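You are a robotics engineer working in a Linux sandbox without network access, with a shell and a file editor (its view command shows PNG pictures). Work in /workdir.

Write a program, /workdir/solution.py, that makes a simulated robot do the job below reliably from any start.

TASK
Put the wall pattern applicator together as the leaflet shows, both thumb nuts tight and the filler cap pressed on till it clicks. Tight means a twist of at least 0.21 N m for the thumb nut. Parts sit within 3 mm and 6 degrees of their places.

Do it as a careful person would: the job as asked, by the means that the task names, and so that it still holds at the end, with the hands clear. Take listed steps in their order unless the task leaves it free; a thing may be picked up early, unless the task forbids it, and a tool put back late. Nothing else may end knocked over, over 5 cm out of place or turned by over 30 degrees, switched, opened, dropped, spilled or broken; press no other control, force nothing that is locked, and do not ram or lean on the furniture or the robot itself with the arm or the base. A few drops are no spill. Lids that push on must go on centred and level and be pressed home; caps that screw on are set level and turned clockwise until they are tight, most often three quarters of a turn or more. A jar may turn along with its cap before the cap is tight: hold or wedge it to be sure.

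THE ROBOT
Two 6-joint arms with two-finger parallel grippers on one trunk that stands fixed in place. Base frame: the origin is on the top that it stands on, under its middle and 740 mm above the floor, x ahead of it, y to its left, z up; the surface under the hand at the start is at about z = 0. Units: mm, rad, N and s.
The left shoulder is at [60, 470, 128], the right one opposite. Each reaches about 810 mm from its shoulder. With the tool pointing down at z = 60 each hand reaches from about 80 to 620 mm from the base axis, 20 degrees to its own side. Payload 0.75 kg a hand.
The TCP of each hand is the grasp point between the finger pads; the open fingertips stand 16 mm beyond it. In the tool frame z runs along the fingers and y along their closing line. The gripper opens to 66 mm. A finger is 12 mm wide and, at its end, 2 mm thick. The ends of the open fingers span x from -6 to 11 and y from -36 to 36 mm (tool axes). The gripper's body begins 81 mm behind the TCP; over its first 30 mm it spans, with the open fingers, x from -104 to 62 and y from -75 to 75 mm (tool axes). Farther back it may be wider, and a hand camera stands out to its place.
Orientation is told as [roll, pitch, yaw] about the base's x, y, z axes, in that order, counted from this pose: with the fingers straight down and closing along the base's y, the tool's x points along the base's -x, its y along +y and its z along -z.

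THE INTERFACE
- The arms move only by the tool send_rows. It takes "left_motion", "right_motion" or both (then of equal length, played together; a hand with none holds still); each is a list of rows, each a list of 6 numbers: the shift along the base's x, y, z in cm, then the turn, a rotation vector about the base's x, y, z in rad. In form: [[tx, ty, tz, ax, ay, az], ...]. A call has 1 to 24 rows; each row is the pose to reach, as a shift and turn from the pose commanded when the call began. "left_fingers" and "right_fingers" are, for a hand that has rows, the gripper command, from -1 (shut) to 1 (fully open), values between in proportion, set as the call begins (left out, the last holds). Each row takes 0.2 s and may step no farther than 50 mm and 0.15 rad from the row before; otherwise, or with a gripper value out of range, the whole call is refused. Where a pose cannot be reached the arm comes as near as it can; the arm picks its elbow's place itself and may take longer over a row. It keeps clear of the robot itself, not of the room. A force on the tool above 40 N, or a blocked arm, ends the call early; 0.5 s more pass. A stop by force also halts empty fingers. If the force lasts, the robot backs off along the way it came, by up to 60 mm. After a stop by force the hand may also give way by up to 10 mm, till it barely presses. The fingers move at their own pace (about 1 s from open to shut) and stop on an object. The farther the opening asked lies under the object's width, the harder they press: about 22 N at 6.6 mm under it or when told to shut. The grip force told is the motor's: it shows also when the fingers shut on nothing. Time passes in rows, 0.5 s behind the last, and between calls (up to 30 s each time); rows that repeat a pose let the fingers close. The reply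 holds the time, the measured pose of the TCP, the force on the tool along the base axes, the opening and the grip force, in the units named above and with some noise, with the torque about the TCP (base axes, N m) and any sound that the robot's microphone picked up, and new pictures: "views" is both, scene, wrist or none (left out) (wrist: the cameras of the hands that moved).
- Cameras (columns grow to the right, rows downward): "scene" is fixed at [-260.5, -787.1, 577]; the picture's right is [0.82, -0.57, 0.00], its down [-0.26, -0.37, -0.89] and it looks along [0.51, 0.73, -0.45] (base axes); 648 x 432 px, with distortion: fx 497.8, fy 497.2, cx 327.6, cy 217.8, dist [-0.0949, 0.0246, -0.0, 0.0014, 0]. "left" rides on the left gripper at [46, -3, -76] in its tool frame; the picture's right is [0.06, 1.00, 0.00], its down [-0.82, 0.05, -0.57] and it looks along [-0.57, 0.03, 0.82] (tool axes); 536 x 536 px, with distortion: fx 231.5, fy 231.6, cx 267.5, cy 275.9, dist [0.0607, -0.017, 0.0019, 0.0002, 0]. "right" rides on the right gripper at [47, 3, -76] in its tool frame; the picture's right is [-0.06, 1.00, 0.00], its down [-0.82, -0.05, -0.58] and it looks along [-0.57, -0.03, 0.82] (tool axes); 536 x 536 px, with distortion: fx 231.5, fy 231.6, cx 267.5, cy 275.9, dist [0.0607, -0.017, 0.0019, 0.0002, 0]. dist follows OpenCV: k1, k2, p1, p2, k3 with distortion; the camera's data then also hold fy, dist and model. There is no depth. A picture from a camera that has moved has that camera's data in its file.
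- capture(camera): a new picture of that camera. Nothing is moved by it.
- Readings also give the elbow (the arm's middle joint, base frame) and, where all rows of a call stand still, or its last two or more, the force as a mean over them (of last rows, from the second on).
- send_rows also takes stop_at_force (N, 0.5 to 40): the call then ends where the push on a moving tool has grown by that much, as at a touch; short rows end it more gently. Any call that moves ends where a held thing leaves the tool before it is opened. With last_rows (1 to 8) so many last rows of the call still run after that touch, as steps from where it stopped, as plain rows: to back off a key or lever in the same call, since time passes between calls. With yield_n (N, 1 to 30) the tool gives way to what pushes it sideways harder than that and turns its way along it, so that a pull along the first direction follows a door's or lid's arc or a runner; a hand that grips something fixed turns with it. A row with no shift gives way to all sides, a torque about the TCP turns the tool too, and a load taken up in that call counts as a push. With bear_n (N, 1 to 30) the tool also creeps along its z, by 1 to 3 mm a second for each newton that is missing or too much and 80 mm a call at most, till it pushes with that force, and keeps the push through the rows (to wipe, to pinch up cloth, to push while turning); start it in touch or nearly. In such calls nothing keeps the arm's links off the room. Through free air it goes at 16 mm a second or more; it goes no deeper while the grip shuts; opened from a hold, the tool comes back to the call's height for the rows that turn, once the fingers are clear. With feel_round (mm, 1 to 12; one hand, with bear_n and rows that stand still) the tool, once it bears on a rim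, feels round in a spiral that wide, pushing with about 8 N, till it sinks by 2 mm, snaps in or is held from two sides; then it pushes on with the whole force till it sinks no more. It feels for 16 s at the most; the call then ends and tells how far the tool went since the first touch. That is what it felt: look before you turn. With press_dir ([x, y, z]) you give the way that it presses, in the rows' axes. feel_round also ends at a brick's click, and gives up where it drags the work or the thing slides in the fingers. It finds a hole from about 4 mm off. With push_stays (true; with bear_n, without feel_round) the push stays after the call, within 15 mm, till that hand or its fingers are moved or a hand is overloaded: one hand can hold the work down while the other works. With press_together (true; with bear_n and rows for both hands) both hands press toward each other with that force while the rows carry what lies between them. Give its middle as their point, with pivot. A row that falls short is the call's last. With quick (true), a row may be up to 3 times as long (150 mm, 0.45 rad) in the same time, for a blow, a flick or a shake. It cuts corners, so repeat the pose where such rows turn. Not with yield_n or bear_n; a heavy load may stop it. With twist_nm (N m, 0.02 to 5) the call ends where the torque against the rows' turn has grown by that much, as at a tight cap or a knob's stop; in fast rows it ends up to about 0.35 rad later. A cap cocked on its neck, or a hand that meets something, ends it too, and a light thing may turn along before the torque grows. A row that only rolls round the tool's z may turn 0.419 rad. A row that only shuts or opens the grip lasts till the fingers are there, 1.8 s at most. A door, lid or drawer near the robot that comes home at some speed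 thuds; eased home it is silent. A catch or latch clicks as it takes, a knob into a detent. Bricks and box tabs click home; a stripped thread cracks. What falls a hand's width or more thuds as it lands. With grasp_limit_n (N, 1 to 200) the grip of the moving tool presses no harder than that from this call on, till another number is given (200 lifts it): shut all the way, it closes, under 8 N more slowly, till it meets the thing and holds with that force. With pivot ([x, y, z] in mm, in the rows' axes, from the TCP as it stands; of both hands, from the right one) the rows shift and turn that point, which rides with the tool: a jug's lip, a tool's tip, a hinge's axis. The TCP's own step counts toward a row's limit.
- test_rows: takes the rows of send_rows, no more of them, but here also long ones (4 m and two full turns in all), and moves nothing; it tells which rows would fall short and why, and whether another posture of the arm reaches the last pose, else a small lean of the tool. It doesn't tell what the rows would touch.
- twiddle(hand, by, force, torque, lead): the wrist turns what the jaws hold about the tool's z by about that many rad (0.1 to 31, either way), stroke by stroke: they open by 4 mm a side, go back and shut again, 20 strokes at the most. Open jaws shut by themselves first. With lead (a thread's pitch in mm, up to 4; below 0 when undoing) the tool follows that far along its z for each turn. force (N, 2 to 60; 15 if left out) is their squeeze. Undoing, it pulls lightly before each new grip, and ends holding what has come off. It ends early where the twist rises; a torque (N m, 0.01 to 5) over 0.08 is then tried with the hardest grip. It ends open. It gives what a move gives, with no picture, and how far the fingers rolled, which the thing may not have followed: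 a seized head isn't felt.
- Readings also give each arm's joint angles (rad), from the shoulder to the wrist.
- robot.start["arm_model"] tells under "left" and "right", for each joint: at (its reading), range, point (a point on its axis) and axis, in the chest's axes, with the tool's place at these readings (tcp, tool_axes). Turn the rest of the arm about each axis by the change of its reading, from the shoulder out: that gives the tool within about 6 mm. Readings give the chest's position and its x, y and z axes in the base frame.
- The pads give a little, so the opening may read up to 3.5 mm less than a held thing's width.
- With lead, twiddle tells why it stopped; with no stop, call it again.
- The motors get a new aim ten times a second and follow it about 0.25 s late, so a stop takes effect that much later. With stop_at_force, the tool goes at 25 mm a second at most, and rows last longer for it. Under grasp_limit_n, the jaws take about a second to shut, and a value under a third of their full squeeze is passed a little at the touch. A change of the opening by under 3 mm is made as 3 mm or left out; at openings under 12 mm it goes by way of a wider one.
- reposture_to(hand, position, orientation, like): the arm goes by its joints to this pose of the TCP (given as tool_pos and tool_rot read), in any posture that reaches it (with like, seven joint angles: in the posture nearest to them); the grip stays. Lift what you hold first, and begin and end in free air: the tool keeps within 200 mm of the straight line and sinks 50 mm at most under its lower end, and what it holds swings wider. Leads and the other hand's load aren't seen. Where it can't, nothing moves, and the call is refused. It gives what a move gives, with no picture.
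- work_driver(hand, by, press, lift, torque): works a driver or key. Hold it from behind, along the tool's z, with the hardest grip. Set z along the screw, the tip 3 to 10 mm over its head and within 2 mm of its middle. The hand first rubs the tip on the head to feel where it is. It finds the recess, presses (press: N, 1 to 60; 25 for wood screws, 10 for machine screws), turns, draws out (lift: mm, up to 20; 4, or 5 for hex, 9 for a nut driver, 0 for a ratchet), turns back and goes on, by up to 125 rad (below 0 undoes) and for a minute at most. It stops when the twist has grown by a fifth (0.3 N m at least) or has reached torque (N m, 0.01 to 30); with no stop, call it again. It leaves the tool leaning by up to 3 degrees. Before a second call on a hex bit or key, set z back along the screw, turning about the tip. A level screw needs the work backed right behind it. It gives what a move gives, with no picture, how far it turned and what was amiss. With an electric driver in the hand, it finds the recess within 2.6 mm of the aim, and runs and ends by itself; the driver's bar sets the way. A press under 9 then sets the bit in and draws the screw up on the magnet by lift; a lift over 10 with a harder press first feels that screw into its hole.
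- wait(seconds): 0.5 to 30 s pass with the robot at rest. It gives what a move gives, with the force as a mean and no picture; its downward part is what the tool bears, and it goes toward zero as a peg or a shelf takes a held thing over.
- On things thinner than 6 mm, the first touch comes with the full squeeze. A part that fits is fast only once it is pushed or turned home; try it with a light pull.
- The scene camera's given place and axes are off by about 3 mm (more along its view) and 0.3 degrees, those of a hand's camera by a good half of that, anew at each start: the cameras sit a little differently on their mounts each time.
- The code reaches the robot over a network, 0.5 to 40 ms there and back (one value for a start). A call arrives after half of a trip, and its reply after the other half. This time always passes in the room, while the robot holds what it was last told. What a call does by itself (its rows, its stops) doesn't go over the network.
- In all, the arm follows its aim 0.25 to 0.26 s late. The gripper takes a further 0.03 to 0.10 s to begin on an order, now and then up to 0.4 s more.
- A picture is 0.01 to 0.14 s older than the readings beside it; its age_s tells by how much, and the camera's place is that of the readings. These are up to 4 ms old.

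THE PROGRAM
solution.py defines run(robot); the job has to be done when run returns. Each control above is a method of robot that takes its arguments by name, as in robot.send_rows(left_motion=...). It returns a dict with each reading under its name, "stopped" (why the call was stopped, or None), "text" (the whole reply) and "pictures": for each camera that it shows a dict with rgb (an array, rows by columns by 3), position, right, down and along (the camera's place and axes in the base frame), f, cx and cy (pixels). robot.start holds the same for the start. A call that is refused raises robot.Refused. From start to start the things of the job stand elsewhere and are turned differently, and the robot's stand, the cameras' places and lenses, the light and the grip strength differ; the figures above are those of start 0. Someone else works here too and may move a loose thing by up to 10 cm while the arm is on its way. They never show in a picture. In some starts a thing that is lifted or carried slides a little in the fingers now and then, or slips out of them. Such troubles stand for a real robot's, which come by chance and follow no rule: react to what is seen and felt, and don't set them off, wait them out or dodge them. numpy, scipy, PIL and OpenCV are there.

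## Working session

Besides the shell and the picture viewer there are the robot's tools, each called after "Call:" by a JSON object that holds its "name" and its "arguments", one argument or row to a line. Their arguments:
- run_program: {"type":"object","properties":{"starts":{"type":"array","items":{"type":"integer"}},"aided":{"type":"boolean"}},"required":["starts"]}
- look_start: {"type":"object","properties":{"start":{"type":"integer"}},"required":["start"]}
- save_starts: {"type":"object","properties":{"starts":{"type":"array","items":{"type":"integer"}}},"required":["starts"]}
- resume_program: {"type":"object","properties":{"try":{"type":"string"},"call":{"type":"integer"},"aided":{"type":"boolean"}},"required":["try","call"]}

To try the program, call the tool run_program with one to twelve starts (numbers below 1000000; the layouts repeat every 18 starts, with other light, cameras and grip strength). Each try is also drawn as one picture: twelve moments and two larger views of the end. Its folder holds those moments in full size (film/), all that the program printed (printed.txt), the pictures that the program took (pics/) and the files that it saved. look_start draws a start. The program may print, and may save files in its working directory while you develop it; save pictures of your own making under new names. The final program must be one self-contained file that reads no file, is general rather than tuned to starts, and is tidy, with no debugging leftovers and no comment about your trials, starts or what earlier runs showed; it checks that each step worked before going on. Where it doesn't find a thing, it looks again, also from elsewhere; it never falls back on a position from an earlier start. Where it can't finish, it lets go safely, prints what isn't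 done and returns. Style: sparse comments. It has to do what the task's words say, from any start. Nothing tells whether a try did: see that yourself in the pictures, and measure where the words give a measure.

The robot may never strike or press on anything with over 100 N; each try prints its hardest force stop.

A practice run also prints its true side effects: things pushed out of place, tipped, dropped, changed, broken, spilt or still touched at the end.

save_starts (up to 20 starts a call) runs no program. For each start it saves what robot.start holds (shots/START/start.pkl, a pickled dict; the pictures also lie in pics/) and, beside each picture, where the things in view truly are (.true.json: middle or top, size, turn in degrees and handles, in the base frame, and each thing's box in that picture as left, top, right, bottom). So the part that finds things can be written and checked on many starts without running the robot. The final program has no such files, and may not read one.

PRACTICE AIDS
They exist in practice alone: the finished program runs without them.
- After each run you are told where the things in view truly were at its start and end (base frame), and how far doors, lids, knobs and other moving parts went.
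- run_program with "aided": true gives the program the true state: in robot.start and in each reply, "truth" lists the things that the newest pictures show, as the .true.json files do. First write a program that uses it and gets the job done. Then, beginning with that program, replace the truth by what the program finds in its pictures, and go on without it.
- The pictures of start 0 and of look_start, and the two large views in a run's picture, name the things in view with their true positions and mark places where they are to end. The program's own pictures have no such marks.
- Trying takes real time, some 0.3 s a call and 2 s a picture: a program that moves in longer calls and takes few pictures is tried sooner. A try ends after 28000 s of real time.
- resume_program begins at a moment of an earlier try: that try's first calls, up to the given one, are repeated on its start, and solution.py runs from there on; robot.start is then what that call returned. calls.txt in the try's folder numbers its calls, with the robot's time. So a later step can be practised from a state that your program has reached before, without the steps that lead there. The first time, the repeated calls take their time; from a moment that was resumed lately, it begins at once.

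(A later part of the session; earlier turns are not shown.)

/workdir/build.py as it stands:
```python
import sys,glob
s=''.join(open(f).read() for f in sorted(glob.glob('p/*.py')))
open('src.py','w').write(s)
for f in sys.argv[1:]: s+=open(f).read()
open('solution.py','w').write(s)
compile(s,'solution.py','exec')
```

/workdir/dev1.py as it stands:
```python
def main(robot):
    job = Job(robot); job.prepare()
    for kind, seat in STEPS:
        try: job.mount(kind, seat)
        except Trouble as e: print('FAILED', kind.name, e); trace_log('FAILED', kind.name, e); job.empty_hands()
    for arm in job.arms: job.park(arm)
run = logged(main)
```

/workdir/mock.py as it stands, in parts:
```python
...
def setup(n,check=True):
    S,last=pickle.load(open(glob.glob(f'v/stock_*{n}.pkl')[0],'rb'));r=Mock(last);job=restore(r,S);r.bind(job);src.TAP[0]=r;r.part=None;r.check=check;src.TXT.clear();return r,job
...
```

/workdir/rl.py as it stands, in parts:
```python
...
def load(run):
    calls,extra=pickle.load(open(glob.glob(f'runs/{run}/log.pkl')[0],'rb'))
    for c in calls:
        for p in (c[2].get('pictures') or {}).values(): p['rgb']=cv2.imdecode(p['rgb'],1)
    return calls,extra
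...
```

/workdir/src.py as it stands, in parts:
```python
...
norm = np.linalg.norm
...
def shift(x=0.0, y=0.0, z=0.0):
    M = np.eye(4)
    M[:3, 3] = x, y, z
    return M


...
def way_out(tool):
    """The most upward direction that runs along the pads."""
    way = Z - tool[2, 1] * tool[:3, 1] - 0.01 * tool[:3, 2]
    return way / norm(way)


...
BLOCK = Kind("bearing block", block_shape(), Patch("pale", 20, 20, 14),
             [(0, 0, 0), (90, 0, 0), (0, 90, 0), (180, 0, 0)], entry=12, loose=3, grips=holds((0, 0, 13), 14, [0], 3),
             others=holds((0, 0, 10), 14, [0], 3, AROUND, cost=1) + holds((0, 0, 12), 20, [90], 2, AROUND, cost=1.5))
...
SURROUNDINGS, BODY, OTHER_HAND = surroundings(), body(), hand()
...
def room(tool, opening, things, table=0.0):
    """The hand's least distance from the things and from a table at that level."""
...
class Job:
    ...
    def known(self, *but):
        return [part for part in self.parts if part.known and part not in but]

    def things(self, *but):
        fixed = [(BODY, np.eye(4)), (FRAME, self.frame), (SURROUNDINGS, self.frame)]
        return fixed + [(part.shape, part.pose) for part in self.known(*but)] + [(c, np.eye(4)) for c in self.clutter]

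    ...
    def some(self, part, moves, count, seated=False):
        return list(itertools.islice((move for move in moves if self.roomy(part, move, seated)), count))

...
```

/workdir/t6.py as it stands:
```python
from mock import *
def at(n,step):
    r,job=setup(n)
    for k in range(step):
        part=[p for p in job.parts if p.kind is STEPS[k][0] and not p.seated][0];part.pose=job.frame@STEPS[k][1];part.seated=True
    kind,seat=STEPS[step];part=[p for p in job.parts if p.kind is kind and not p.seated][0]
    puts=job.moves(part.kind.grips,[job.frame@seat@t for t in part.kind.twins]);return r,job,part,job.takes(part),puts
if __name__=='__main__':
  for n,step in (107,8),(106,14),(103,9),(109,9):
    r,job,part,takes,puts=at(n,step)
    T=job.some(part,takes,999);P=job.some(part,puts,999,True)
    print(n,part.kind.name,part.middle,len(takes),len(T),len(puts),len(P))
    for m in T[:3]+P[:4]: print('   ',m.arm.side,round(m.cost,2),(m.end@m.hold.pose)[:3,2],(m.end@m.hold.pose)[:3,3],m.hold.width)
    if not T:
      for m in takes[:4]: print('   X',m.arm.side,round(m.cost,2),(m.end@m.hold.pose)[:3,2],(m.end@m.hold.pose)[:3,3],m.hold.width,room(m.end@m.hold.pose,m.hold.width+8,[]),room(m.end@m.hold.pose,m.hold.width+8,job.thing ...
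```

```bash
cd /workdir && cat p/2_view.py p/4_calib.py
```

```text
# ---------------------------------------------------------------- shapes

def hull(corners):
    """A convex solid as rows (normal, offset); inside, every row is negative."""
    planes = ConvexHull(corners).equations
    return planes[np.unique(planes.round(4), axis=0, return_index=True)[1]]


def cuboid(low, high):
    return np.c_[np.r_[np.eye(3), -np.eye(3)], np.r_[-np.maximum(low, high), np.minimum(low, high)]]


def moved(solids, M):
    back = inv(M)
    return [solid @ back for solid in solids]


def hidden(solids, eye, points, grow):
    """Which points lie behind or inside the solids, grown by so many mm, seen from the eye."""
    mask = np.zeros(len(points), bool)
    rays = points - eye
    for solid in solids:
        slope = rays @ solid[:, :3].T + 1e-12
        t = (grow - solid[:, 3] - solid[:, :3] @ eye) / slope
        mask |= np.where(slope < 0, t, 0).max(1) < np.where(slope < 0, 1, t).min(1).clip(None, 1)
    return mask


def clearance(solids, points):
    return min(((points @ solid[:, :3].T + solid[:, 3]).max(1).min(initial=np.inf) for solid in solids), default=np.inf)


class Shape:
    """Edges to look for in pictures, with solids and surface points to keep clear of."""

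    def __init__(self, spacing):
        self.spacing = spacing
        self.points, self.tangents, self.cloud = (np.zeros((0, 3)) for _ in range(3))
        self.solids, self.bulks, self.barrels = [], [], []

    def edges(self, points, tangents):
        self.points = np.r_[self.points, points]
        self.tangents = np.r_[self.tangents, np.broadcast_to(tangents, points.shape)]

    def line(self, a, b, spacing=None):
        a, b = np.array(a, float), np.array(b, float)
        length = norm(b - a)
        n = max(1, round(length / (spacing or self.spacing)))
        end = min(0.25, 0.8 / length)
        self.edges(a + (end + (1 - 2 * end) * (np.arange(n)[:, None] + 0.5) / n) * (b - a), (b - a) / length)

    def outline(self, corners, spacing=None):
        for a, b in zip(corners, corners[1:] + corners[:1]):
            self.line(a, b, spacing)

    def rectangle(self, x0, x1, y0, y1, z, spacing=None):
        self.outline([(x0, y0, z), (x1, y0, z), (x1, y1, z), (x0, y1, z)], spacing)

    def circle(self, centre, radius, n, axis=2):
        a = np.arange(n) * 2 * math.pi / n
        plane = np.roll(np.eye(3), -axis - 1, 0)[:2]
        self.edges(centre + radius * np.c_[np.cos(a), np.sin(a)] @ plane, np.c_[-np.sin(a), np.cos(a)] @ plane)

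    def box(self, low, high, drawn=False, grain=5):
        self.solids.append(cuboid(low, high))
        self.bulks.append(np.array(list(itertools.product(*zip(low, high))), float))
        steps = [np.linspace(a, b, math.ceil(abs(b - a) / grain) + 1) for a, b in zip(low, high)]
        grid = np.stack(np.meshgrid(*steps), -1).reshape(-1, 3)
        self.cloud = np.r_[self.cloud, grid[((grid == low) | (grid == high)).any(1)]]
        if drawn:
            for z in low[2], high[2]:
                self.rectangle(low[0], high[0], low[1], high[1], z)
            for x, y in itertools.product((low[0], high[0]), (low[1], high[1])):
                self.line((x, y, low[2]), (x, y, high[2]), 2)

    def barrel(self, foot, radius, length, n=0, axis=2):
        axes, foot = np.roll(np.eye(3), -axis - 1, 0), np.array(foot, float)
        sides = 8 if radius < 5 else 20
        a = np.arange(sides) * 2 * math.pi / sides
        ring = np.c_[np.cos(a), np.sin(a)] @ axes[:2]
        normals = np.r_[ring, [axes[2], -axes[2]]]
        self.solids.append(np.c_[normals, -normals @ foot - np.r_[[radius * math.cos(a[1] / 2)] * sides, length, 0]])
        along = np.linspace(0, length, math.ceil(length / 5) + 1)[:, None, None] * axes[2]
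        self.bulks.append((foot + radius * ring + along[[0, -1]]).reshape(-1, 3))
        self.cloud = np.r_[self.cloud, (foot + radius * ring + along).reshape(-1, 3), [foot, foot + length * axes[2]]]
        if n:
            self.barrels.append((foot, axes[2], radius, length * np.linspace(0.15, 0.85, n)[:, None]))

    @cached_property
    def middle(self):
        return (self.cloud.min(0) + self.cloud.max(0)) / 2

    @cached_property
    def radius(self):
        return norm(self.cloud - self.middle, axis=1).max()

    def seen_from(self, eye):
        """Edge points and tangents that the shape itself does not hide."""
        points, tangents = [self.points], [self.tangents]
        for foot, axis, radius, heights in self.barrels:
            out = eye - foot - axis * ((eye - foot) @ axis)
            k = min(radius / norm(out), 1)
            out = out / norm(out)
            across = np.cross(axis, out) * math.sqrt(1 - k * k)
            for side in -1, 1:
                points.append(foot + radius * (k * out + side * across) + heights * axis)
                tangents.append(np.broadcast_to(axis, points[-1].shape))
        points, tangents = np.concatenate(points), np.concatenate(tangents)
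        shown = ~hidden(self.solids, eye, points, -0.15)
        return points[shown], tangents[shown]


FINGER = np.array([(-1.4, 0, 16.6), (8.4, 0, 16.6), (8.4, 1.9, 16.6), (-1.4, 1.9, 16.6), (16.7, 20.3, -25),
                   (-16, 20.3, -25), (-27, 3, -55), (24, 3, -55), (24, 30, -60), (-27, 30, -60)])
FINGER_SOLID = hull(FINGER)
PADS, TIPS = 12 * Z, 16.6 * Z
PALM = [((-35, -75, -112), (25, 75, -75)), ((-105, -23, -128), (-35, 23, -80)),
        ((25, -12, -100), (53, 12, -52)), ((-40, -40, -235), (62, 40, -100))]
PALM_SOLIDS = [cuboid(*box) for box in PALM]
PALM_CORNERS = np.array([corner for box in PALM for corner in itertools.product(*zip(*box))], float)


def finger_solids(width):
    solid = FINGER_SOLID @ shift(y=-width / 2)
    return [solid, solid * [1, -1, 1, 1]]


def finger_corners(width):
    corners = FINGER + width / 2 * Y
    return [corners, corners * [1, -1, 1]]


def finger_shape(width):
    shape = Shape(1.5)
    for s in -1, 1:
        y = s * width / 2
        shape.line((8.42, y + s * 1.88, 16.6), (16.65, y + s * 20.32, -25))
        shape.line((-1.4, y - s * 0.08, 16.6), (-23.56, y + s * 6.02, -45))
        shape.line((-1.4, y - s * 0.08, 16.6), (8.42, y - s * 0.08, 16.6), 1)
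    return shape


# ---------------------------------------------------------------- pictures

HUES = {"red": (345, 26, 0.45), "orange": (11, 17, 0.35), "wood": (28, 16, 0.25), "yellow": (38.5, 22, 0.25),
        "green": (95, 70, 0.15), "blue": (205, 35, 0.45)}  # first hue, span, least saturation
TINTS = {name: k for k, name in enumerate(["bare", "pale", *HUES])}


def camera_pose(picture):
    u, _, v = np.linalg.svd(np.array([picture["right"], picture["down"], picture["along"]]).T)
    M = shift(*picture["position"])
    M[:3, :3] = u @ v
    return M


class View:
    """A picture from a wrist camera."""

    def __init__(self, arm, picture):
        self.arm, self.q, self.width = arm, arm.q.copy(), arm.width
        self.rgb = picture["rgb"]
        self.size = self.rgb.shape[0]
        self.lens = np.array([[picture["f"], 0, picture["cx"]], [0, picture["fy"], picture["cy"]], [0, 0, 1]])
        self.dist = np.array(picture["dist"], float)
        self.image = cv2.GaussianBlur(self.rgb.astype(np.float32), (0, 0), 0.6)
        self.update()

    def update(self):
        self.tool = self.arm.tool(self.q)
        self.pose = self.tool @ self.arm.mount
        self.eye, self.back = self.pose[:3, 3], inv(self.pose)

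    def pixels(self, points):
        points = apply(self.back, points)
        k1, k2, p1, p2 = self.dist[:4]
        x, y = (np.clip(points[..., i] / np.maximum(points[..., 2], 1e-3), -1.6, 1.6) for i in (0, 1))
        r = x * x + y * y
        k = 1 + r * (k1 + k2 * r)
        u = x * k + 2 * p1 * x * y + p2 * (r + 2 * x * x)
        v = y * k + p1 * (r + 2 * y * y) + 2 * p2 * x * y
        return np.stack([u, v], -1) * self.lens.diagonal()[:2] + self.lens[:2, 2]

    def ground(self, pixels, z):
        """Where the pixels' rays meet the level z."""
        flat = cv2.undistortPoints(np.array(pixels, float).reshape(-1, 1, 2), self.lens, self.dist)[:, 0]
        rays = np.c_[flat, np.ones(len(flat))] @ self.pose[:3, :3].T
        return self.eye + rays * ((z - self.eye[2]) / np.minimum(rays[:, 2], -1e-3))[:, None]

    @cached_property
    def free(self):
        """Pixels that the fingers leave free."""
        mask = np.ones((self.size, self.size), np.uint8)
        t = np.linspace(0, 1, 7)[:, None, None, None]
        for corners in finger_corners(self.width):
            chords = (t * corners[:, None] + (1 - t) * corners).reshape(-1, 3)
            cv2.fillConvexPoly(mask, cv2.convexHull(self.pixels(apply(self.tool, chords)).astype(np.int32)), 0)
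        mask[[0, -1]] = mask[:, [0, -1]] = mask[int(0.8 * self.size):] = 0
        return cv2.erode(mask, np.ones((7, 7))) > 0

    def sample(self, layer, pixels):
        at = (pixels + 0.5).astype(int).clip(0, self.size - 1)
        return layer[at[..., 1], at[..., 0]]

    def shows(self, points):
        return self.sample(self.free, self.pixels(points))

    @cached_property
    def contrast(self):
        """How well an edge of each of eight directions fits at each pixel."""
        image = cv2.GaussianBlur(self.image, (0, 0), 0.8)
        gx, gy = cv2.Sobel(image, -1, 1, 0) / 8, cv2.Sobel(image, -1, 0, 1) / 8
        xx, xy, yy = (gx * gx).sum(2), (gx * gy).sum(2), (gy * gy).sum(2)
        slopes = [np.sqrt(np.abs(xx * c * c + 2 * xy * c * s + yy * s * s))
                  for c, s in ((math.cos(a), math.sin(a)) for a in np.arange(8) * math.pi / 8)]
        total = np.sqrt(xx + yy) + 8
        return np.array([100 * (slopes[k] - slopes[k - 4]) / total * self.free for k in range(8)], np.int8)

    @cached_property
    def tints(self):
        """A layer for each of TINTS that marks the pixels of that tint."""
        top, bottom = self.image.max(2), self.image.min(2)
        bare = (top - bottom < 0.25 * top) & (top > 60) & (top < 230) & self.free
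        table = np.median(self.image[bare if bare.sum() > 2000 else self.free], 0) + 1
        for spread in (161, 161), (61, 61):
            ratio = self.image / table
            top, bottom = ratio.max(2), ratio.min(2)
            bare = ((top - bottom < 0.12 * top) & (top > 0.7) & (top < 1.17) & self.free).astype(np.float32)[..., None]
            table = (cv2.blur(self.image * bare, spread) + 0.01 * table) / (cv2.blur(bare, spread)[..., None] + 0.01)
        hue, saturation, value = cv2.split(cv2.cvtColor((self.image / table).astype(np.float32), cv2.COLOR_RGB2HSV))
        grey = (saturation < 0.22) & (value > 0.55)
        pale = grey & (value + 2.5 * saturation * (abs(hue - 50) < 25) > 1.17)
        hues = [(saturation > least) & (value > 0.3) & ((hue - low) % 360 < span) for low, span, least in HUES.values()]
        return np.dstack([grey & ~pale, pale, *hues])


# ---------------------------------------------------------------- fitting shapes to pictures

def trace(view, shape, M, blinds=None):
    """The shape's visible edge points with their pixels and the edges' normals there."""
    points, tangents = shape.seen_from(apply(inv(M), view.eye))
    world = apply(M, points)
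    pixels = view.pixels(world)
    keep = (pixels > 4).all(1) & (pixels < view.size - 5).all(1)
    if blinds is not None:
        keep &= ~hidden(moved(finger_solids(view.width), view.tool), view.eye, world, 1.3)
        keep &= ~hidden(blinds, view.eye, world, 0.8)
    along = view.pixels(world[keep] + 0.1 * tangents[keep] @ M[:3, :3].T) - pixels[keep]
    along /= norm(along, axis=1, keepdims=True) + 1e-12
    return points[keep], pixels[keep], along[:, ::-1] * [-1, 1]


def match(view, pixels, normals, reach):
    """Offset along each normal to the likeliest edge within reach, and a weight for it."""
    steps = np.arange(-reach - 1.5, reach + 1.6, 0.5)
    line = pixels[:, None] + normals[:, None] * steps[:, None]
    aside = (normals[:, ::-1] * [-1, 1])[:, None]
    profile = sum(cv2.remap(view.image, (line + k * aside).astype(np.float32), None, cv2.INTER_CUBIC,
                            borderMode=cv2.BORDER_REPLICATE) for k in (-1, 0, 1)) / 3
    slope = norm(profile[:, 2:] - profile[:, :-2], axis=2)
    before, here, after = slope[:, :-2], slope[:, 1:-1], slope[:, 2:]
    merit = ((here >= after) & (here > before)) * np.minimum(here, 25) * np.exp(-1.4 * (steps[2:-2] / reach) ** 2)
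    best = np.arange(len(pixels)), merit.argmax(1)
    a, b, c = before[best], here[best], after[best]
    offset = steps[2:-2][best[1]] + 0.25 * (a - c) / np.minimum(a - 2 * b + c, -1e-6)
    return offset, ((merit[best] > 0) & (b > 4.5)) * np.minimum(b / 20, 1)


Fit = namedtuple("Fit", "pose score count information")


def fit(shape, M, views, doubt, reaches=(4, 3, 2, 1.5), blinds=(), axes=None):
    """Refines the pose M; doubt is how far off it may be along and about the given axes."""
    axes = placed(np.eye(4), M[:3, 3]) if axes is None else axes
    local = inv(axes) @ M
    prior = np.diag(1 / np.array(doubt, float) ** 2)
    d, information, good, count = np.zeros(6), prior, 0, 0
    for reach in (*reaches, reaches[-1]):
        M = axes @ exp(d) @ local
        slopes, offsets, weights = [], [], []
        for view in views:
            points, pixels, normals = trace(view, shape, M, blinds)
            if len(points):
                world = apply(M, points)
                push = np.stack([((view.pixels(world + 0.01 * e) - pixels) * normals).sum(1) * 100
                                 for e in axes[:3, :3].T], 1)
                slopes.append(np.c_[push, np.cross(apply(exp(d) @ local, points) - d[:3], push)])
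                for store, value in zip((offsets, weights), match(view, pixels, normals, reach)):
                    store.append(value)
        if not slopes:
            return Fit(M, 0, 0, prior)
        J, offset, weight = np.concatenate(slopes), np.concatenate(offsets), np.concatenate(weights)
        step = np.zeros(6)
        for scale in 0.6, 0.4, 0.25, 0.25:
            w = weight ** 2 / (1 + ((offset - J @ step) / (scale * reach)) ** 2)
            information = J.T @ (J * w[:, None]) + prior
            step = np.linalg.solve(information, J.T @ (w * offset) - prior @ d)
        d = d + step
        good, count = ((np.abs(offset - J @ step) < 0.7) & (weight > 0)).sum(), len(offset)
    return Fit(axes @ exp(d) @ local, good / count, count, information)


def search(shape, guesses, views, reach, step, best=3, slack=0):
    """Slides each guess over the table and returns the poses whose edges fit best; views may differ by slack steps."""
    span = np.arange(-reach, reach + 0.01, step)
    moves = np.stack(np.meshgrid(span, span), -1).reshape(-1, 2)
    found = []
    for M in guesses:
        total, count = np.zeros(len(moves)), 10
        for view in views:
            points, pixels, normals = trace(view, shape, M)
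            pick = np.flatnonzero(view.sample(view.free, pixels))
            pick = pick[::1 + len(pick) // 120]
            world, pixels = apply(M, points[pick]), pixels[pick]
            way = np.round(np.arctan2(normals[pick, 1], normals[pick, 0]) * 8 / math.pi).astype(int) % 8
            drift = np.stack([view.pixels(world + e) - pixels for e in (X, Y)], 1)
            at = (pixels[:, None] + moves @ drift + 0.5).astype(int).clip(0, view.size - 1)
            merit = view.contrast[way[:, None], at[..., 1], at[..., 0]].sum(0).astype(np.float32)
            near = cv2.dilate(merit.reshape(len(span), -1), np.ones((2 * slack + 1,) * 2)).ravel()
            total += 0.8 * near + 0.2 * merit
            count += len(pick)
        found.append((total.max() / count, shift(*moves[total.argmax()]) @ M))
    return [M for _, M in sorted(found, key=lambda f: -f[0])[:best]]


def best_fit(shape, guesses, views, doubt, **options):
    return max((fit(shape, M, views, doubt, **options) for M in guesses),
               key=lambda f: f.score * f.count / (f.count + 10))


# ---------------------------------------------------------------- calibration

def heading(arm, point):
    x, y, _ = point - shoulder(arm.side)
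    return math.atan2(y, x)


def outward(azimuth, tilt=0.0, lean=0.0, spin=0.0):
    """Tool orientation that points down, tilted away along the azimuth."""
    return turn(azimuth * Z) @ turn(-tilt * Y) @ turn(lean * X) @ turn(spin * Z) @ DOWN


def around_shoulder(arm, azimuth, radius, z, tilt=0):
    a = SIDE[arm.side] * azimuth * DEG
    x, y, _ = shoulder(arm.side)
    return placed(outward(a, tilt * DEG), (x + radius * math.cos(a), y + radius * math.sin(a), z))


def viewpoint(arm, point, distance, tilt=0, lean=0, spin=0):
    """Joints that show the point above the fingertips, tilting farther as the reach needs it."""
    for more in range(0, 65, 5):
        R = outward(heading(arm, point), (tilt + more) * DEG, lean * DEG, spin * DEG)
        q = arm.solve(placed(R, point - R[:3, :3] @ (arm.mount[:3, 3] + distance * np.array([-0.15, 0, 0.99]))))
        if q is not None and q[2] > 0.65:
            return q
    return None


def find_mount(arm, views):
    """Finds how the camera sits on the hand from the fingers' outline."""
    blend = copy.copy(views[0])
    blend.image = np.mean([view.image for view in views], 0)
    found = fit(finger_shape(blend.width), blend.tool, [blend], [2, 2, 2, 0.002, 0.002, 0.002],
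                (12, 10, 8, 5, 3, 2), None, blend.pose)
    if found.score > 0.5:
        arm.mount = inv(found.pose) @ blend.pose


def frame_outline(views):
    """Rough middle and turn (but for quarter turns) of the green frame."""
    x, y = np.meshgrid(np.arange(0, 800, 4.0), np.arange(-600, 600, 4.0))
    grid = np.stack([x, y, np.full_like(x, TOP - 10)], -1)
    votes, seen = 0, 0
    for view in views:
        pixels = view.pixels(grid)
        green = view.tints[..., TINTS["green"]] & view.free
        votes, seen = votes + view.sample(green, pixels), seen + view.sample(view.free, pixels)
    mask = cv2.morphologyEx((votes > 0.45 * seen).astype(np.uint8), cv2.MORPH_OPEN, np.ones((7, 7)))
    n, labels, stats, _ = cv2.connectedComponentsWithStats(mask)
    if n < 2 or stats[1:, 4].max() < 1200:
        return None
    middle, _, angle = cv2.minAreaRect(grid[labels == 1 + stats[1:, 4].argmax()][:, :2].astype(np.float32))
    return shift(*middle) @ turn(angle * DEG * Z)


def sight_frame(view, guesses, wide):
    """Fits the frame in one picture and keeps the result to calibrate that arm."""
    if wide:
        tips = [(0, 0, 0), (0.05, 0, 0), (-0.05, 0, 0), (0, 0.05, 0), (0, -0.05, 0)]
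        eye = shift(*view.eye)
        guesses = [eye @ turn(tip) @ inv(eye) @ M @ turn(a * Z)
                   for M in guesses for tip in tips for a in np.arange(-0.09, 0.1, 0.03)]
        guesses = [placed(M, (*view.ground(view.pixels(M[:3, 3]), 0)[0, :2], 0)) for M in guesses]
    guesses = search(FRAME, guesses, [view], 44 if wide else 14, 2, 4 if wide else 1)
    M = best_fit(FRAME, guesses, [view], [15] * 3 + [0.06] * 3, reaches=(8, 6, 4, 3, 2)).pose
    found = fit(FRAME, M, [view], [15] * 3 + [0.06] * 3, (2, 1.5), axes=M)
    if found.score < 0.65 or found.count < 150:
        return None
    lever = inv(found.pose) @ view.pose
    carry = np.block([[np.eye(3), np.cross(np.eye(3), lever[:3, 3])], [np.zeros((3, 3)), np.eye(3)]])
    spread = np.linalg.inv(found.information) + carry @ np.diag([0.25 ** 2] * 3 + [6e-4 ** 2] * 3) @ carry.T
    view.arm.sightings.append((view.q, lever, np.linalg.cholesky(np.linalg.inv(spread)).T))
    return found.pose


def calibrate(arms, frame):
    """Fits each arm's errors and the frame's pose to all sightings; returns that pose."""
    doubt = np.r_[[0.05] * 6, [4] * 3, [0.6] * 3, [0.003] * 3]

    def pose(x):
        return shift(*x[:2]) @ turn(x[2] * Z)

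    def misfit(x):
        out = []
        for arm, fix in zip(arms, x[3:].reshape(2, -1)):
            out.append(fix / doubt)
            for q, lever, weight in arm.sightings:
                out.append(weight @ log(lever @ inv(arm.tool(q, fix) @ arm.mount) @ pose(x)))
        return np.concatenate(out)

    start = np.r_[frame[:2, 3], math.atan2(frame[1, 0], frame[0, 0]), arms[0].fix, arms[1].fix]
    x = least_squares(misfit, start, loss="soft_l1", f_scale=3, x_scale=np.r_[5, 5, 0.02, doubt, doubt],
                      ftol=1e-3, max_nfev=15).x
    arms[0].fix, arms[1].fix = x[3:].reshape(2, -1)
    return pose(x)
```

```bash
cd /workdir && cat p/6_find.py; python3 build.py dev0.py dev1.py; (time (for n in 111 115 109; do echo $n; done | OMP_NUM_THREADS=1 xargs -P2 -n1 python3 mock.py)) 2>&1 | tail -40
```

```text
# ---------------------------------------------------------------- finding things

CELL = 3


class Overview:
    """The tints that some views show, as seen from straight above."""

    def __init__(self, views, centre=(360, 0), reach=(390, 640)):
        self.views, self.levels = views, {}
        spans = (np.arange(c - r, c + r, CELL) for c, r in zip(centre, reach))
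        self.cells = np.stack(np.meshgrid(*spans, indexing="ij"), -1)

    def layer(self, tint, z):
        if z not in self.levels:
            grid = np.dstack([self.cells, np.full(self.cells.shape[:2], z)])
            total, weights = 0, 1e-9
            for view in self.views:
                pixels = view.pixels(grid)
                tints = view.sample(view.tints, pixels)
                weight = view.sample(view.free, pixels) * (300 / norm(grid - view.eye, axis=-1)) ** 4
                weight *= 1 - 0.9 * tints[..., TINTS["green"]]
                total, weights = total + tints * weight[..., None], weights + weight
            self.levels[z] = (total / weights[..., None]).astype(np.float32)
        return self.levels[z][..., TINTS[tint]]

    def covered(self, things, z, margin=0):
        """The cells where the things reach above the level z."""
        mask = np.zeros(self.cells.shape[:2], np.uint8)
        for shape, M in things:
            for corners in shape.bulks:
                corners = apply(M, corners)
                if corners[:, 2].max() > z:
                    cells = np.round((corners[:, :2] - self.cells[0, 0]) / CELL).astype(np.int32)
                    cv2.fillConvexPoly(mask, cv2.convexHull(cells[:, ::-1].copy()), 1)
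        return cv2.dilate(mask, np.ones((2 * margin + 1,) * 2)) > 0

    def peaks(self, patch, lift, count, things):
        """Poses where the tint stands out in the patch's outline, off the things, with how well it does."""
        z = patch.level + lift
        layer, bare = self.layer(patch.tint, z), self.layer("bare", z)
        span = np.arange(-(patch.length // 2 // CELL) - 4, patch.length // 2 // CELL + 5) * CELL
        x, y = np.meshgrid(span, span, indexing="ij")
        yaws = np.arange(0, 180, 3) * DEG if patch.length > patch.width else [0]
        merits = []
        for a in yaws:
            along, across = x * math.cos(a) + y * math.sin(a), y * math.cos(a) - x * math.sin(a)
            out = np.maximum(abs(along) - patch.length / 2, abs(across) - patch.width / 2)
            out = out if len(yaws) > 1 else np.hypot(x, y) - patch.width / 2
            inner, ring = out < -1, (out > 3) & (out < 10)
            merits.append(cv2.filter2D(layer, -1, inner / inner.sum() - ring / ring.sum())
                          * cv2.filter2D(0.5 + 0.5 * bare, -1, ring / ring.sum()))
        merit, yaw = np.max(merits, 0) * ~self.covered(things, lift + 9), np.argmax(merits, 0)
        tops = np.argwhere((merit >= cv2.dilate(merit, np.ones((9, 9)))) & (merit > 0.05))
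        tops = sorted(map(tuple, tops), key=lambda top: -merit[top])[:count]
        return [(merit[top], shift(*self.cells[top], lift) @ turn(yaws[yaw[top]] * Z)) for top in tops]

    def clutter(self, things):
        """Whatever else stands on the table, as clouds of points."""
        clouds = []
        for z, top in (5, 8), (14, 18), (35, 38), (50, 60):
            mask = ((self.layer("bare", z) < 0.25) & ~self.covered(things, 0, 3 + z // 3)).astype(np.uint8)
            mask = cv2.morphologyEx(mask, cv2.MORPH_OPEN, np.ones((3, 3)))
            inside = cv2.erode(mask, np.ones((3, 3)))
            inside[::4, ::4] = 0
            clouds += [(*cell, top) for cell in self.cells[mask > inside]]
        clouds, shapes = np.array(clouds, float).reshape(-1, 3), []
        for tile in np.unique(clouds[:, :2] // 150, axis=0):
            shapes.append(Shape(1))
            shapes[-1].cloud = clouds[(clouds[:, :2] // 150 == tile).all(1)]
        return shapes


def evidence(found):
    """How strongly a fit speaks for its pose; parts mostly stand upright."""
    return (found.score - 0.4) * math.sqrt(found.count) * (1.15 if found.pose[2, 2] > 0.95 else 1)


def recognise(kind, guesses, views, blinds):
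    """The guess that fits best in the nearest views, and how well; the views need not quite agree."""
    middle = apply(guesses[0], kind.shape.middle)
    outline = apply(guesses[0], kind.shape.cloud[::7])

    def worth(view):
        return (view.shows(outline) & ~hidden(blinds, view.eye, outline, 0)).mean() ** 3 / norm(view.eye - middle)

    views = [view for view in sorted(views, key=worth)[-3:] if worth(view) > 1e-4]
    if not views:
        return 0, guesses[0]
    upright = [M for M in guesses if M[2, 2] > 0.95]
    trials = [[fit(kind.shape, search(kind.shape, [M], [view], 3, 1)[0], [view], [2, 2, 0.3, 0.01, 0.01, 0.08],
                   (2, 1.5), blinds, shift(*apply(M, kind.shape.middle))) for view in views]
              for some in (upright, [M for M in guesses if M[2, 2] <= 0.95])
              for M in search(kind.shape, some, views, 15 if kind.long else 9, 1.5, 2, slack=2)]
    fits = max(trials, key=lambda fits: sum(map(evidence, fits)))
    return np.mean([found.score * found.count / (found.count + 5) for found in fits]), fits[-1].pose


def candidates(kind, count, overview, lifts, things, blinds):
    """Poses in which the overview may show things of that kind, each with its merit."""
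    found = []
    for lift in lifts:
        for merit, M in overview.peaks(kind.patch, lift, 3 * count + 3, things):
            score, pose = recognise(kind, [M @ stance for stance in kind.stances], overview.views, blinds)
            found.append((score + 0.25 * merit - 0.05 * (lift not in kind.lifts), pose))
    return found


def measure(part, views, blinds):
    """The part's pose from close by, whichever way it lies."""
    kind, shape, middle = part.kind, part.shape, part.middle
    x, y, _ = (part.pose @ inv(kind.lengthwise))[:3, 0]
    foot = shift(*middle[:2], apply(part.pose, shape.cloud)[:, 2].min()) @ turn(math.atan2(y, x) * Z)
    swings = (-0.03, 0, 0.03) if kind.long else (-0.12, 0, 0.12)
    near = [shift(*middle + z * Z) @ turn(a * Z) @ shift(*-middle) @ part.pose for a in swings for z in range(-8, 9, 4)]
    far = [shift(z=z) @ foot @ stance for stance in kind.stances for z in (-3, 3, -foot[2, 3])[:2 + (foot[2, 3] > 6)]]

    def fitted(M, tilt, reaches=(4, 3, 2, 1.5)):
        return fit(shape, M, views, [4, 4, 4, tilt, tilt, 0.2], reaches, blinds, shift(*apply(M, shape.middle)))

    guesses = search(shape, near, views, 14, 1) + search(shape, far, views, 14, 1, 4)
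    best = max((fitted(M, 0.005) for M in guesses), key=evidence)
    pivot = shift(*apply(best.pose, shape.middle)) @ placed(foot, (0, 0, 0))
    tips = [(0, 0), (0.2, 0), (-0.2, 0)] + [(0, k * (0.05 if kind.long else 0.2)) for k in (-1, 1)]
    tipped = [pivot @ turn((*tip, 0)) @ inv(pivot) @ best.pose for tip in tips]
    tipped = max((fitted(M, 0.2, (7, 5, 3, 2, 1.5)) for M in tipped), key=evidence)
    if evidence(tipped) > 1.12 * evidence(best):
        best = tipped
    return best._replace(pose=min((best.pose @ twin for twin in kind.twins), key=lambda M: apart(M, part.pose)[1]))
177 sunk [-0.   -0.04  2.99 -0.    0.   -0.01] [ 2.7 -1.1  2.3]
180 STEP 5 bearing block t 348.60
180 plan bearing block True right [-0.  0. -1.]
181 pick <src.Part object at 0x7fcf54007390> <__main__.FV object at 0x7fcf51543a10> Fit(pose=array([[  -0.86,   -0.51,    0.  ,  134.46],
       [   0.51,   -0.86,    0.  , -372.88],
       [   0.  ,    0.  ,    1.  ,    0.02],
       [   0.  ,    0.  ,    0.  ,    1.  ]]), score=1, count=100, information=None) [0. 0. 0. 0. 0. 0.]
181 last 1 100 [ 134.46 -372.88    0.02] bearing block [136.0, -375.0, 13.0] yaw -124.0 tilt 0
181 TROUBLE bearing block there is no way to hold it
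seek
202 rubbed [ 0.  0. -2.  0. -0. -0.] [-0.1 -0.2  0. ]
205 STEP 9 wiper t 379.10
205 plan wiper True right [-0.  0. -1.]
209 pick <src.Part object at 0x7f1d299d3050> <__main__.FV object at 0x7f1d174b3480> Fit(pose=array([[  -0.13,    0.03,    0.99,  336.28],
       [  -0.01,   -1.  ,    0.03, -209.6 ],
       [   0.99,   -0.  ,    0.13,    1.61],
       [   0.  ,    0.  ,    0.  ,    1.  ]]), score=1, count=100, information=None) [0. 0. 0. 0. 0. 0.]
209 last 1 100 [ 336.28 -209.6     1.61] paint wiper [360.0, -207.0, 5.0] yaw -88.0 tilt 81
209 TROUBLE wiper there is no way to hold it
seek
109 sim 927s cpu 20s 0:LL 1:rrLL 2:rrLL 3:RR 4:RR 5:RR 6:LL 7:LL 8:LL 9:rr 10:rrLL 11:RRRR 
  329 TROUBLE keeper bar there is no clear way
 12:rrLL 13:RR 14:RR {}

real	0m29.805s
user	0m39.570s
sys	0m0.116s
```

```bash
cd /workdir && cat > t9.py <<'EOF'
from t6 import *
r,job=setup(111)
part=min([p for p in job.parts if p.kind is BLOCK],key=lambda p:norm(p.middle-[134,-373,13]))
takes=job.takes(part)
print(part.middle,len(takes))
for m in takes[:30]:
    T=m.end@m.hold.pose
    print(m.arm.side,round(m.cost,2),T[:3,2],m.hold.width,'body',[round(room(shift(*u*way_out(T))@T,m.hold.width+8,[(BODY,np.eye(4))],-99),1) for u in (0,12,30)],'rest',round(room(T,m.hold.width+8,job.things(part)[1:],0),1))
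print(job.some(part,takes,5))
r,job,part,takes,puts=at(115,9)
print(part.middle,len(takes),[ (p.kind.name,p.middle) for p in job.known() if norm(p.middle-part.middle)<150])
for m in takes[:30]:
    T=m.end@m.hold.pose
    print(m.arm.side,round(m.cost,2),T[:3,2],T[:3,3],m.hold.width,[[round(room(T,m.hold.width+o,[t],-99),1) for t in job.things(part) if room(T,m.hold.width+o,[t],-99)<5] for o in (4,8)])
EOF
python3 t9.py 2>&1 | tail -60
```

```text
[ 134.49 -372.83   13.02] 54
right 0.87 [-0.15  0.09 -0.98] 14 body [np.float64(-23.7), np.float64(-24.5), np.float64(-19.2)] rest 9.4
right 0.88 [-0. -0. -1.] 14 body [np.float64(-21.8), np.float64(-25.0), np.float64(-20.2)] rest 10.0
right 0.9 [-0.3   0.17 -0.94] 14 body [np.float64(-24.5), np.float64(-23.9), np.float64(-18.3)] rest 5.1
right 1.03 [ 0.15 -0.09 -0.98] 14 body [np.float64(-23.7), np.float64(-27.0), np.float64(-20.7)] rest 9.4
right 1.03 [ 0.29 -0.18 -0.94] 14 body [np.float64(-24.5), np.float64(-25.3), np.float64(-22.3)] rest 9.0
right 1.08 [-0.43  0.25 -0.87] 14 body [np.float64(-23.9), np.float64(-23.4), np.float64(-18.2)] rest -7.9
right 1.18 [-0. -0. -1.] 14 body [np.float64(-21.8), np.float64(-25.3), np.float64(-20.3)] rest 10.0
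right 1.18 [ 0.43 -0.26 -0.87] 14 body [np.float64(-23.9), np.float64(-24.3), np.float64(-23.0)] rest 8.7
right 1.27 [ 0.15 -0.09 -0.98] 14 body [np.float64(-24.3), np.float64(-26.4), np.float64(-20.6)] rest 8.9
right 1.37 [-0.55  0.33 -0.77] 14 body [np.float64(-22.2), np.float64(-22.8), np.float64(-18.7)] rest -13.6
right 1.45 [ 0.55 -0.33 -0.77] 14 body [np.float64(-27.4), np.float64(-24.8), np.float64(-23.7)] rest 8.5
right 1.46 [-0.15  0.09 -0.98] 14 body [np.float64(-24.3), np.float64(-24.7), np.float64(-19.0)] rest 8.9
right 1.63 [-0.63  0.37 -0.68] 14 body [np.float64(-20.2), np.float64(-21.6), np.float64(-18.4)] rest -16.6
right 1.64 [ 0.29 -0.18 -0.94] 14 body [np.float64(-25.6), np.float64(-26.4), np.float64(-21.7)] rest 8.0
right 1.7 [ 0.63 -0.38 -0.68] 14 body [np.float64(-20.2), np.float64(-28.3), np.float64(-23.3)] rest -1.5
right 1.8 [-0.3   0.17 -0.94] 14 body [np.float64(-25.6), np.float64(-24.1), np.float64(-18.0)] rest 8.0
right 1.87 [-0.15  0.09 -0.98] 14 body [np.float64(-20.7), np.float64(-24.5), np.float64(-19.9)] rest 6.4
right 1.9 [-0. -0. -1.] 14 body [np.float64(-18.8), np.float64(-26.2), np.float64(-20.3)] rest 7.0
right 1.91 [-0.3   0.17 -0.94] 14 body [np.float64(-21.5), np.float64(-24.0), np.float64(-19.5)] rest 4.0
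right 1.95 [-0.7   0.41 -0.59] 14 body [np.float64(-17.7), np.float64(-19.9), np.float64(-17.7)] rest -19.3
right 1.99 [ 0.69 -0.42 -0.59] 14 body [np.float64(-17.7), np.float64(-27.3), np.float64(-21.5)] rest -18.6
right 2.03 [ 0.15 -0.09 -0.98] 14 body [np.float64(-20.7), np.float64(-27.0), np.float64(-21.6)] rest 6.4
right 2.04 [ 0.29 -0.18 -0.94] 14 body [np.float64(-21.5), np.float64(-23.7), np.float64(-22.7)] rest 6.0
right 2.07 [ 0.43 -0.26 -0.87] 14 body [np.float64(-25.6), np.float64(-24.1), np.float64(-22.3)] rest 7.2
right 2.08 [-0.43  0.25 -0.87] 14 body [np.float64(-20.9), np.float64(-24.1), np.float64(-19.1)] rest -9.4
right 2.13 [-0.09 -0.15 -0.98] 20 body [np.float64(-5.5), np.float64(-5.1), np.float64(-4.4)] rest 9.4
right 2.18 [ 0.43 -0.26 -0.87] 14 body [np.float64(-20.9), np.float64(-24.3), np.float64(-23.3)] rest 5.7
right 2.19 [-0. -0. -1.] 14 body [np.float64(-18.8), np.float64(-26.2), np.float64(-20.3)] rest 7.0
right 2.19 [-0. -0. -1.] 20 body [np.float64(-14.4), np.float64(-12.5), np.float64(-10.5)] rest 10.0
right 2.22 [-0.18 -0.3  -0.94] 20 body [np.float64(-2.7), np.float64(-1.9), np.float64(-3.1)] rest 9.0
[]
[ 358.57 -209.01    4.64] 4 [('wiper', array([ 358.57, -209.01,    4.64])), ('thumb nut', array([ 260.32, -234.03,    8.  ])), ('filler cap', array([ 234.88, -145.43,    8.01])), ('wiper stand', array([ 409.75, -160.21,    9.95]))]
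right 1.6 [-0.  0. -1.] [ 357.82 -172.07   15.53] 45.5 [[np.float64(1.1)], [np.float64(-0.5)]]
right 1.64 [-0.  0. -1.] [ 359.72 -242.04   15.19] 45.5 [[np.float64(-1.2)], [np.float64(-3.0)]]
right 2.26 [-0.  0. -1.] [ 359.83 -246.04   15.17] 45.5 [[np.float64(-1.2)], [np.float64(-3.0)]]
right 2.36 [-0.  0. -1.] [ 357.93 -176.07   15.51] 45.5 [[np.float64(1.1)], [np.float64(-0.5)]]
```

```bash
cd /workdir && ls shots/ | head -40; ls shots/3 shots/3/pics 2>/dev/null; cat top.py | head -30; cat mont.py
```

```text
0
1
10
11
12
13
14
15
16
17
2
3
4
5
6
7
8
9
shots/3:
pics
start.pkl

shots/3/pics:
000_left.json
000_left.png
000_left.true.json
000_right.json
000_right.png
000_right.true.json
000_scene.json
000_scene.png
000_scene.true.json
import cv2,numpy as np
from src import *
def top(job,name='v/a.png',extra=()):
    im=np.full((800,1200,3),255,np.uint8)
    def px(p): return (int(600-p[1]),int(750-p[0]))
    for shape,M in list(job.things())+list(extra):
        for p in apply(M,shape.cloud):
            if shape in job.clutter: cv2.circle(im,px(p),1,(200,200,200) if p[2]<10 else (255,160,0) if p[2]<20 else (0,160,0) if p[2]<40 else (0,0,255),-1)
            else: cv2.circle(im,px(p),1,(0,0,0),-1)
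    return im
import sys,cv2,numpy as np
def mont(files,out,cols=3,scale=1.0,labels=None):
    ims=[cv2.imread(f) if isinstance(f,str) else f for f in files]
    h=max(i.shape[0] for i in ims); w=max(i.shape[1] for i in ims)
    rows=(len(ims)+cols-1)//cols
    M=np.zeros((rows*h,cols*w,3),np.uint8)
    for k,i in enumerate(ims):
        i=i.copy()
        lab=labels[k] if labels else (files[k][-28:] if isinstance(files[k],str) else str(k))
        cv2.putText(i,lab,(3,14),0,0.45,(0,255,255),1)
        M[(k//cols)*h:(k//cols)*h+i.shape[0],(k%cols)*w:(k%cols)*w+i.shape[1]]=i
    if scale!=1: M=cv2.resize(M,None,fx=scale,fy=scale,interpolation=cv2.INTER_AREA if scale<1 else cv2.INTER_CUBIC)
    cv2.imwrite(out,M)
if __name__=='__main__':
    mont(sys.argv[4:],sys.argv[1],int(sys.argv[2]),float(sys.argv[3]))
```

```bash
cd /workdir && python3 - <<'EOF'
import cv2,json
im=cv2.imread('shots/3/pics/000_scene.png')
T=json.load(open('shots/3/pics/000_scene.true.json'))
T=T if isinstance(T,list) else T.get('things',T)
for t in T:
    if t['name'] in('bearing block','filler cap'): print(t)
cv2.imwrite('v/a.png',cv2.resize(im,None,fx=2,fy=2,interpolation=cv2.INTER_CUBIC))
EOF
ls runs | tail -20; ls runs/024_start3
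```

```text
{'name': 'bearing block', 'centre': [357.0, -97.0, 13.0], 'size': [14.0, 20.0, 26.0], 'yaw': 49.0, 'tilt': 0, 'foot_top_z': [0.0, 26.0], 'box': [348, 150, 355, 161]}
{'name': 'bearing block', 'centre': [136.0, -375.0, 13.0], 'size': [14.0, 20.0, 26.0], 'yaw': -124.0, 'tilt': 0, 'foot_top_z': [0.0, 26.0], 'box': [477, 134, 488, 146]}
{'name': 'bearing block', 'centre': [361.0, -305.0, 13.0], 'size': [14.0, 20.0, 26.0], 'yaw': 160.0, 'tilt': 0, 'foot_top_z': [0.0, 26.0], 'box': [397, 101, 406, 113]}
{'name': 'bearing block', 'centre': [23.0, -191.0, 13.0], 'size': [14.0, 20.0, 26.0], 'yaw': 79.0, 'tilt': 0, 'foot_top_z': [0.0, 26.0], 'box': [470, 206, 482, 218]}
{'name': 'bearing block', 'centre': [151.0, -208.0, 13.0], 'size': [14.0, 20.0, 26.0], 'yaw': -150.0, 'tilt': 0, 'foot_top_z': [0.0, 26.0], 'box': [436, 170, 444, 182]}
{'name': 'bearing block', 'centre': [329.0, -153.0, 13.0], 'size': [14.0, 20.0, 26.0], 'yaw': 160.0, 'tilt': 0, 'foot_top_z': [0.0, 26.0], 'box': [369, 143, 379, 155]}
{'name': 'filler cap', 'centre': [100.0, -321.0, 8.0], 'size': [28.0, 28.0, 16.0], 'yaw': -66.0, 'tilt': 0, 'foot_top_z': [0.0, 16.0], 'box': [475, 156, 487, 168]}
022_start108
023_start109
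023_start110
023_start111
023_start112
023_start113
023_start114
023_start115
023_start116
023_start117
024_start0
024_start1
024_start16
024_start3
024_start5
024_start9
025_start0
025_start1
025_start5
026_start3
calls.txt
film
film.png
log.pkl
log.txt
pics
printed.txt
solution.py
```

View /workdir/v/a.png

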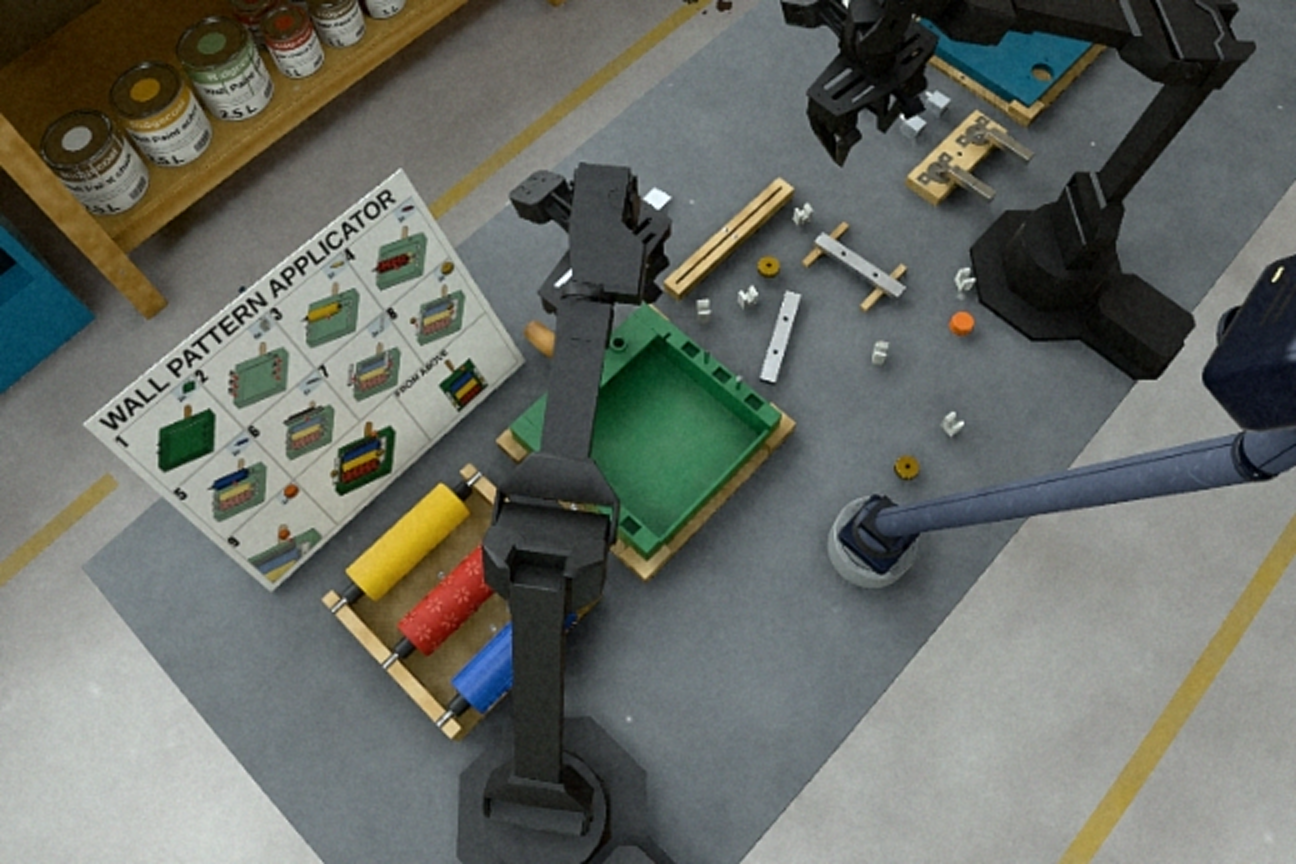

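```bash
cd /workdir && cat > t9.py <<'EOF'
from t6 import *
r,job=setup(111)
part=min([p for p in job.parts if p.kind is BLOCK],key=lambda p:norm(p.middle-[134,-373,13]))
takes=job.takes(part)
print(part.middle,len(takes))
for m in takes:
    T=m.end@m.hold.pose
    if m.hold.width==20: print(m.arm.side,round(m.cost,2),T[:3,2],T[:3,3],'r %.0f'%norm(T[:2,3]-[60,-470]),'body',[float(round(room(shift(*u*way_out(T))@T,m.hold.width+8,[(BODY,np.eye(4))],-99),1)) for u in (0,12,30)],'rest',round(room(T,m.hold.width+8,job.things(part)[1:],0),1))
EOF
python3 t9.py 2>&1 | tail -60; cat runs/026_start3/log.txt | head -60; grep -n "def main" -A40 runs/026_start3/solution.py | tail -45
```

```text
[ 134.49 -372.83   13.02] 54
right 2.13 [-0.09 -0.15 -0.98] [ 136.83 -368.92   26.03] r 127 body [-5.5, -5.1, -4.4] rest 9.4
right 2.19 [-0. -0. -1.] [ 135.55 -371.06   26.61] r 124 body [-14.4, -12.5, -10.5] rest 10.0
right 2.22 [-0.18 -0.3  -0.94] [ 138.04 -366.89   25.02] r 129 body [-2.7, -1.9, -3.1] rest 9.0
right 2.48 [-0.26 -0.43 -0.86] [ 139.15 -365.04   23.62] r 131 body [1.7, -0.5, -2.9] rest 8.6
right 2.49 [ 0.09  0.15 -0.99] [ 134.23 -373.26   26.75] r 122 body [-28.7, -26.7, -21.5] rest 9.0
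right 2.83 [-0.33 -0.55 -0.76] [ 140.11 -363.43   21.87] r 133 body [4.5, -0.3, -2.5] rest -2.0
right 3.26 [-0.39 -0.66 -0.64] [ 140.91 -362.11   19.82] r 135 body [6.1, 1.0, -1.9] rest -19.4
right 4.47 [ 0.09  0.15 -0.99] [ 132.2  -376.65   26.07] r 118 body [-53.3, -53.3, -52.9] rest 9.5

1806:def main(robot):
1807-    arm = Arm(robot, 'right'); R = robot; out = []
1808-    def test(poses):
1809-        rows = [[float(v) for v in (*(M - arm.command)[:3, 3] / 10, *log(M @ inv(arm.command))[3:])] for M in poses]
1810-        return R.test_rows(right_motion=rows)['text']
1811-    for opening in 66, 26:
1812-        arm.swing(arm.solve(around_shoulder(arm, 50, 260, 120)), opening=opening)
1813-        for az in range(0, 121, 10):
1814-            for z, tilt, spin in (22, -30, 0), (22, -45, 0), (22, 0, 0), (22, -30, 90), (60, -30, 0), (80, -30, 0), (100, -30, 0), (120, -30, 0), (22, -30, 165), (22, 0, 90), (22, -30, 45), (22, -30, -45):
1815-                P = [around_shoulder(arm, az, r, z, tilt) @ turn(spin * DEG * Z) for r in (*range(230, 60, -8), 40)]
1816-                try: out.append((opening, az, z, tilt, spin, P, test(P)))
1817-                except R.Refused as e: out.append((opening, az, z, tilt, spin, P, 'REF ' + str(e)))
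1818-    pickle.dump(out, open('map.pkl', 'wb'))
1819-    arm.swing(arm.solve(around_shoulder(arm, 50, 230, 200, -25) @ turn(160 * DEG * Z)), opening=66); arm.look()
1820-    arm.swing(arm.solve(around_shoulder(arm, 50, 220, 200, -25) @ turn(0 * DEG * Z)), opening=66); arm.look()
1821-run = logged(main)
```

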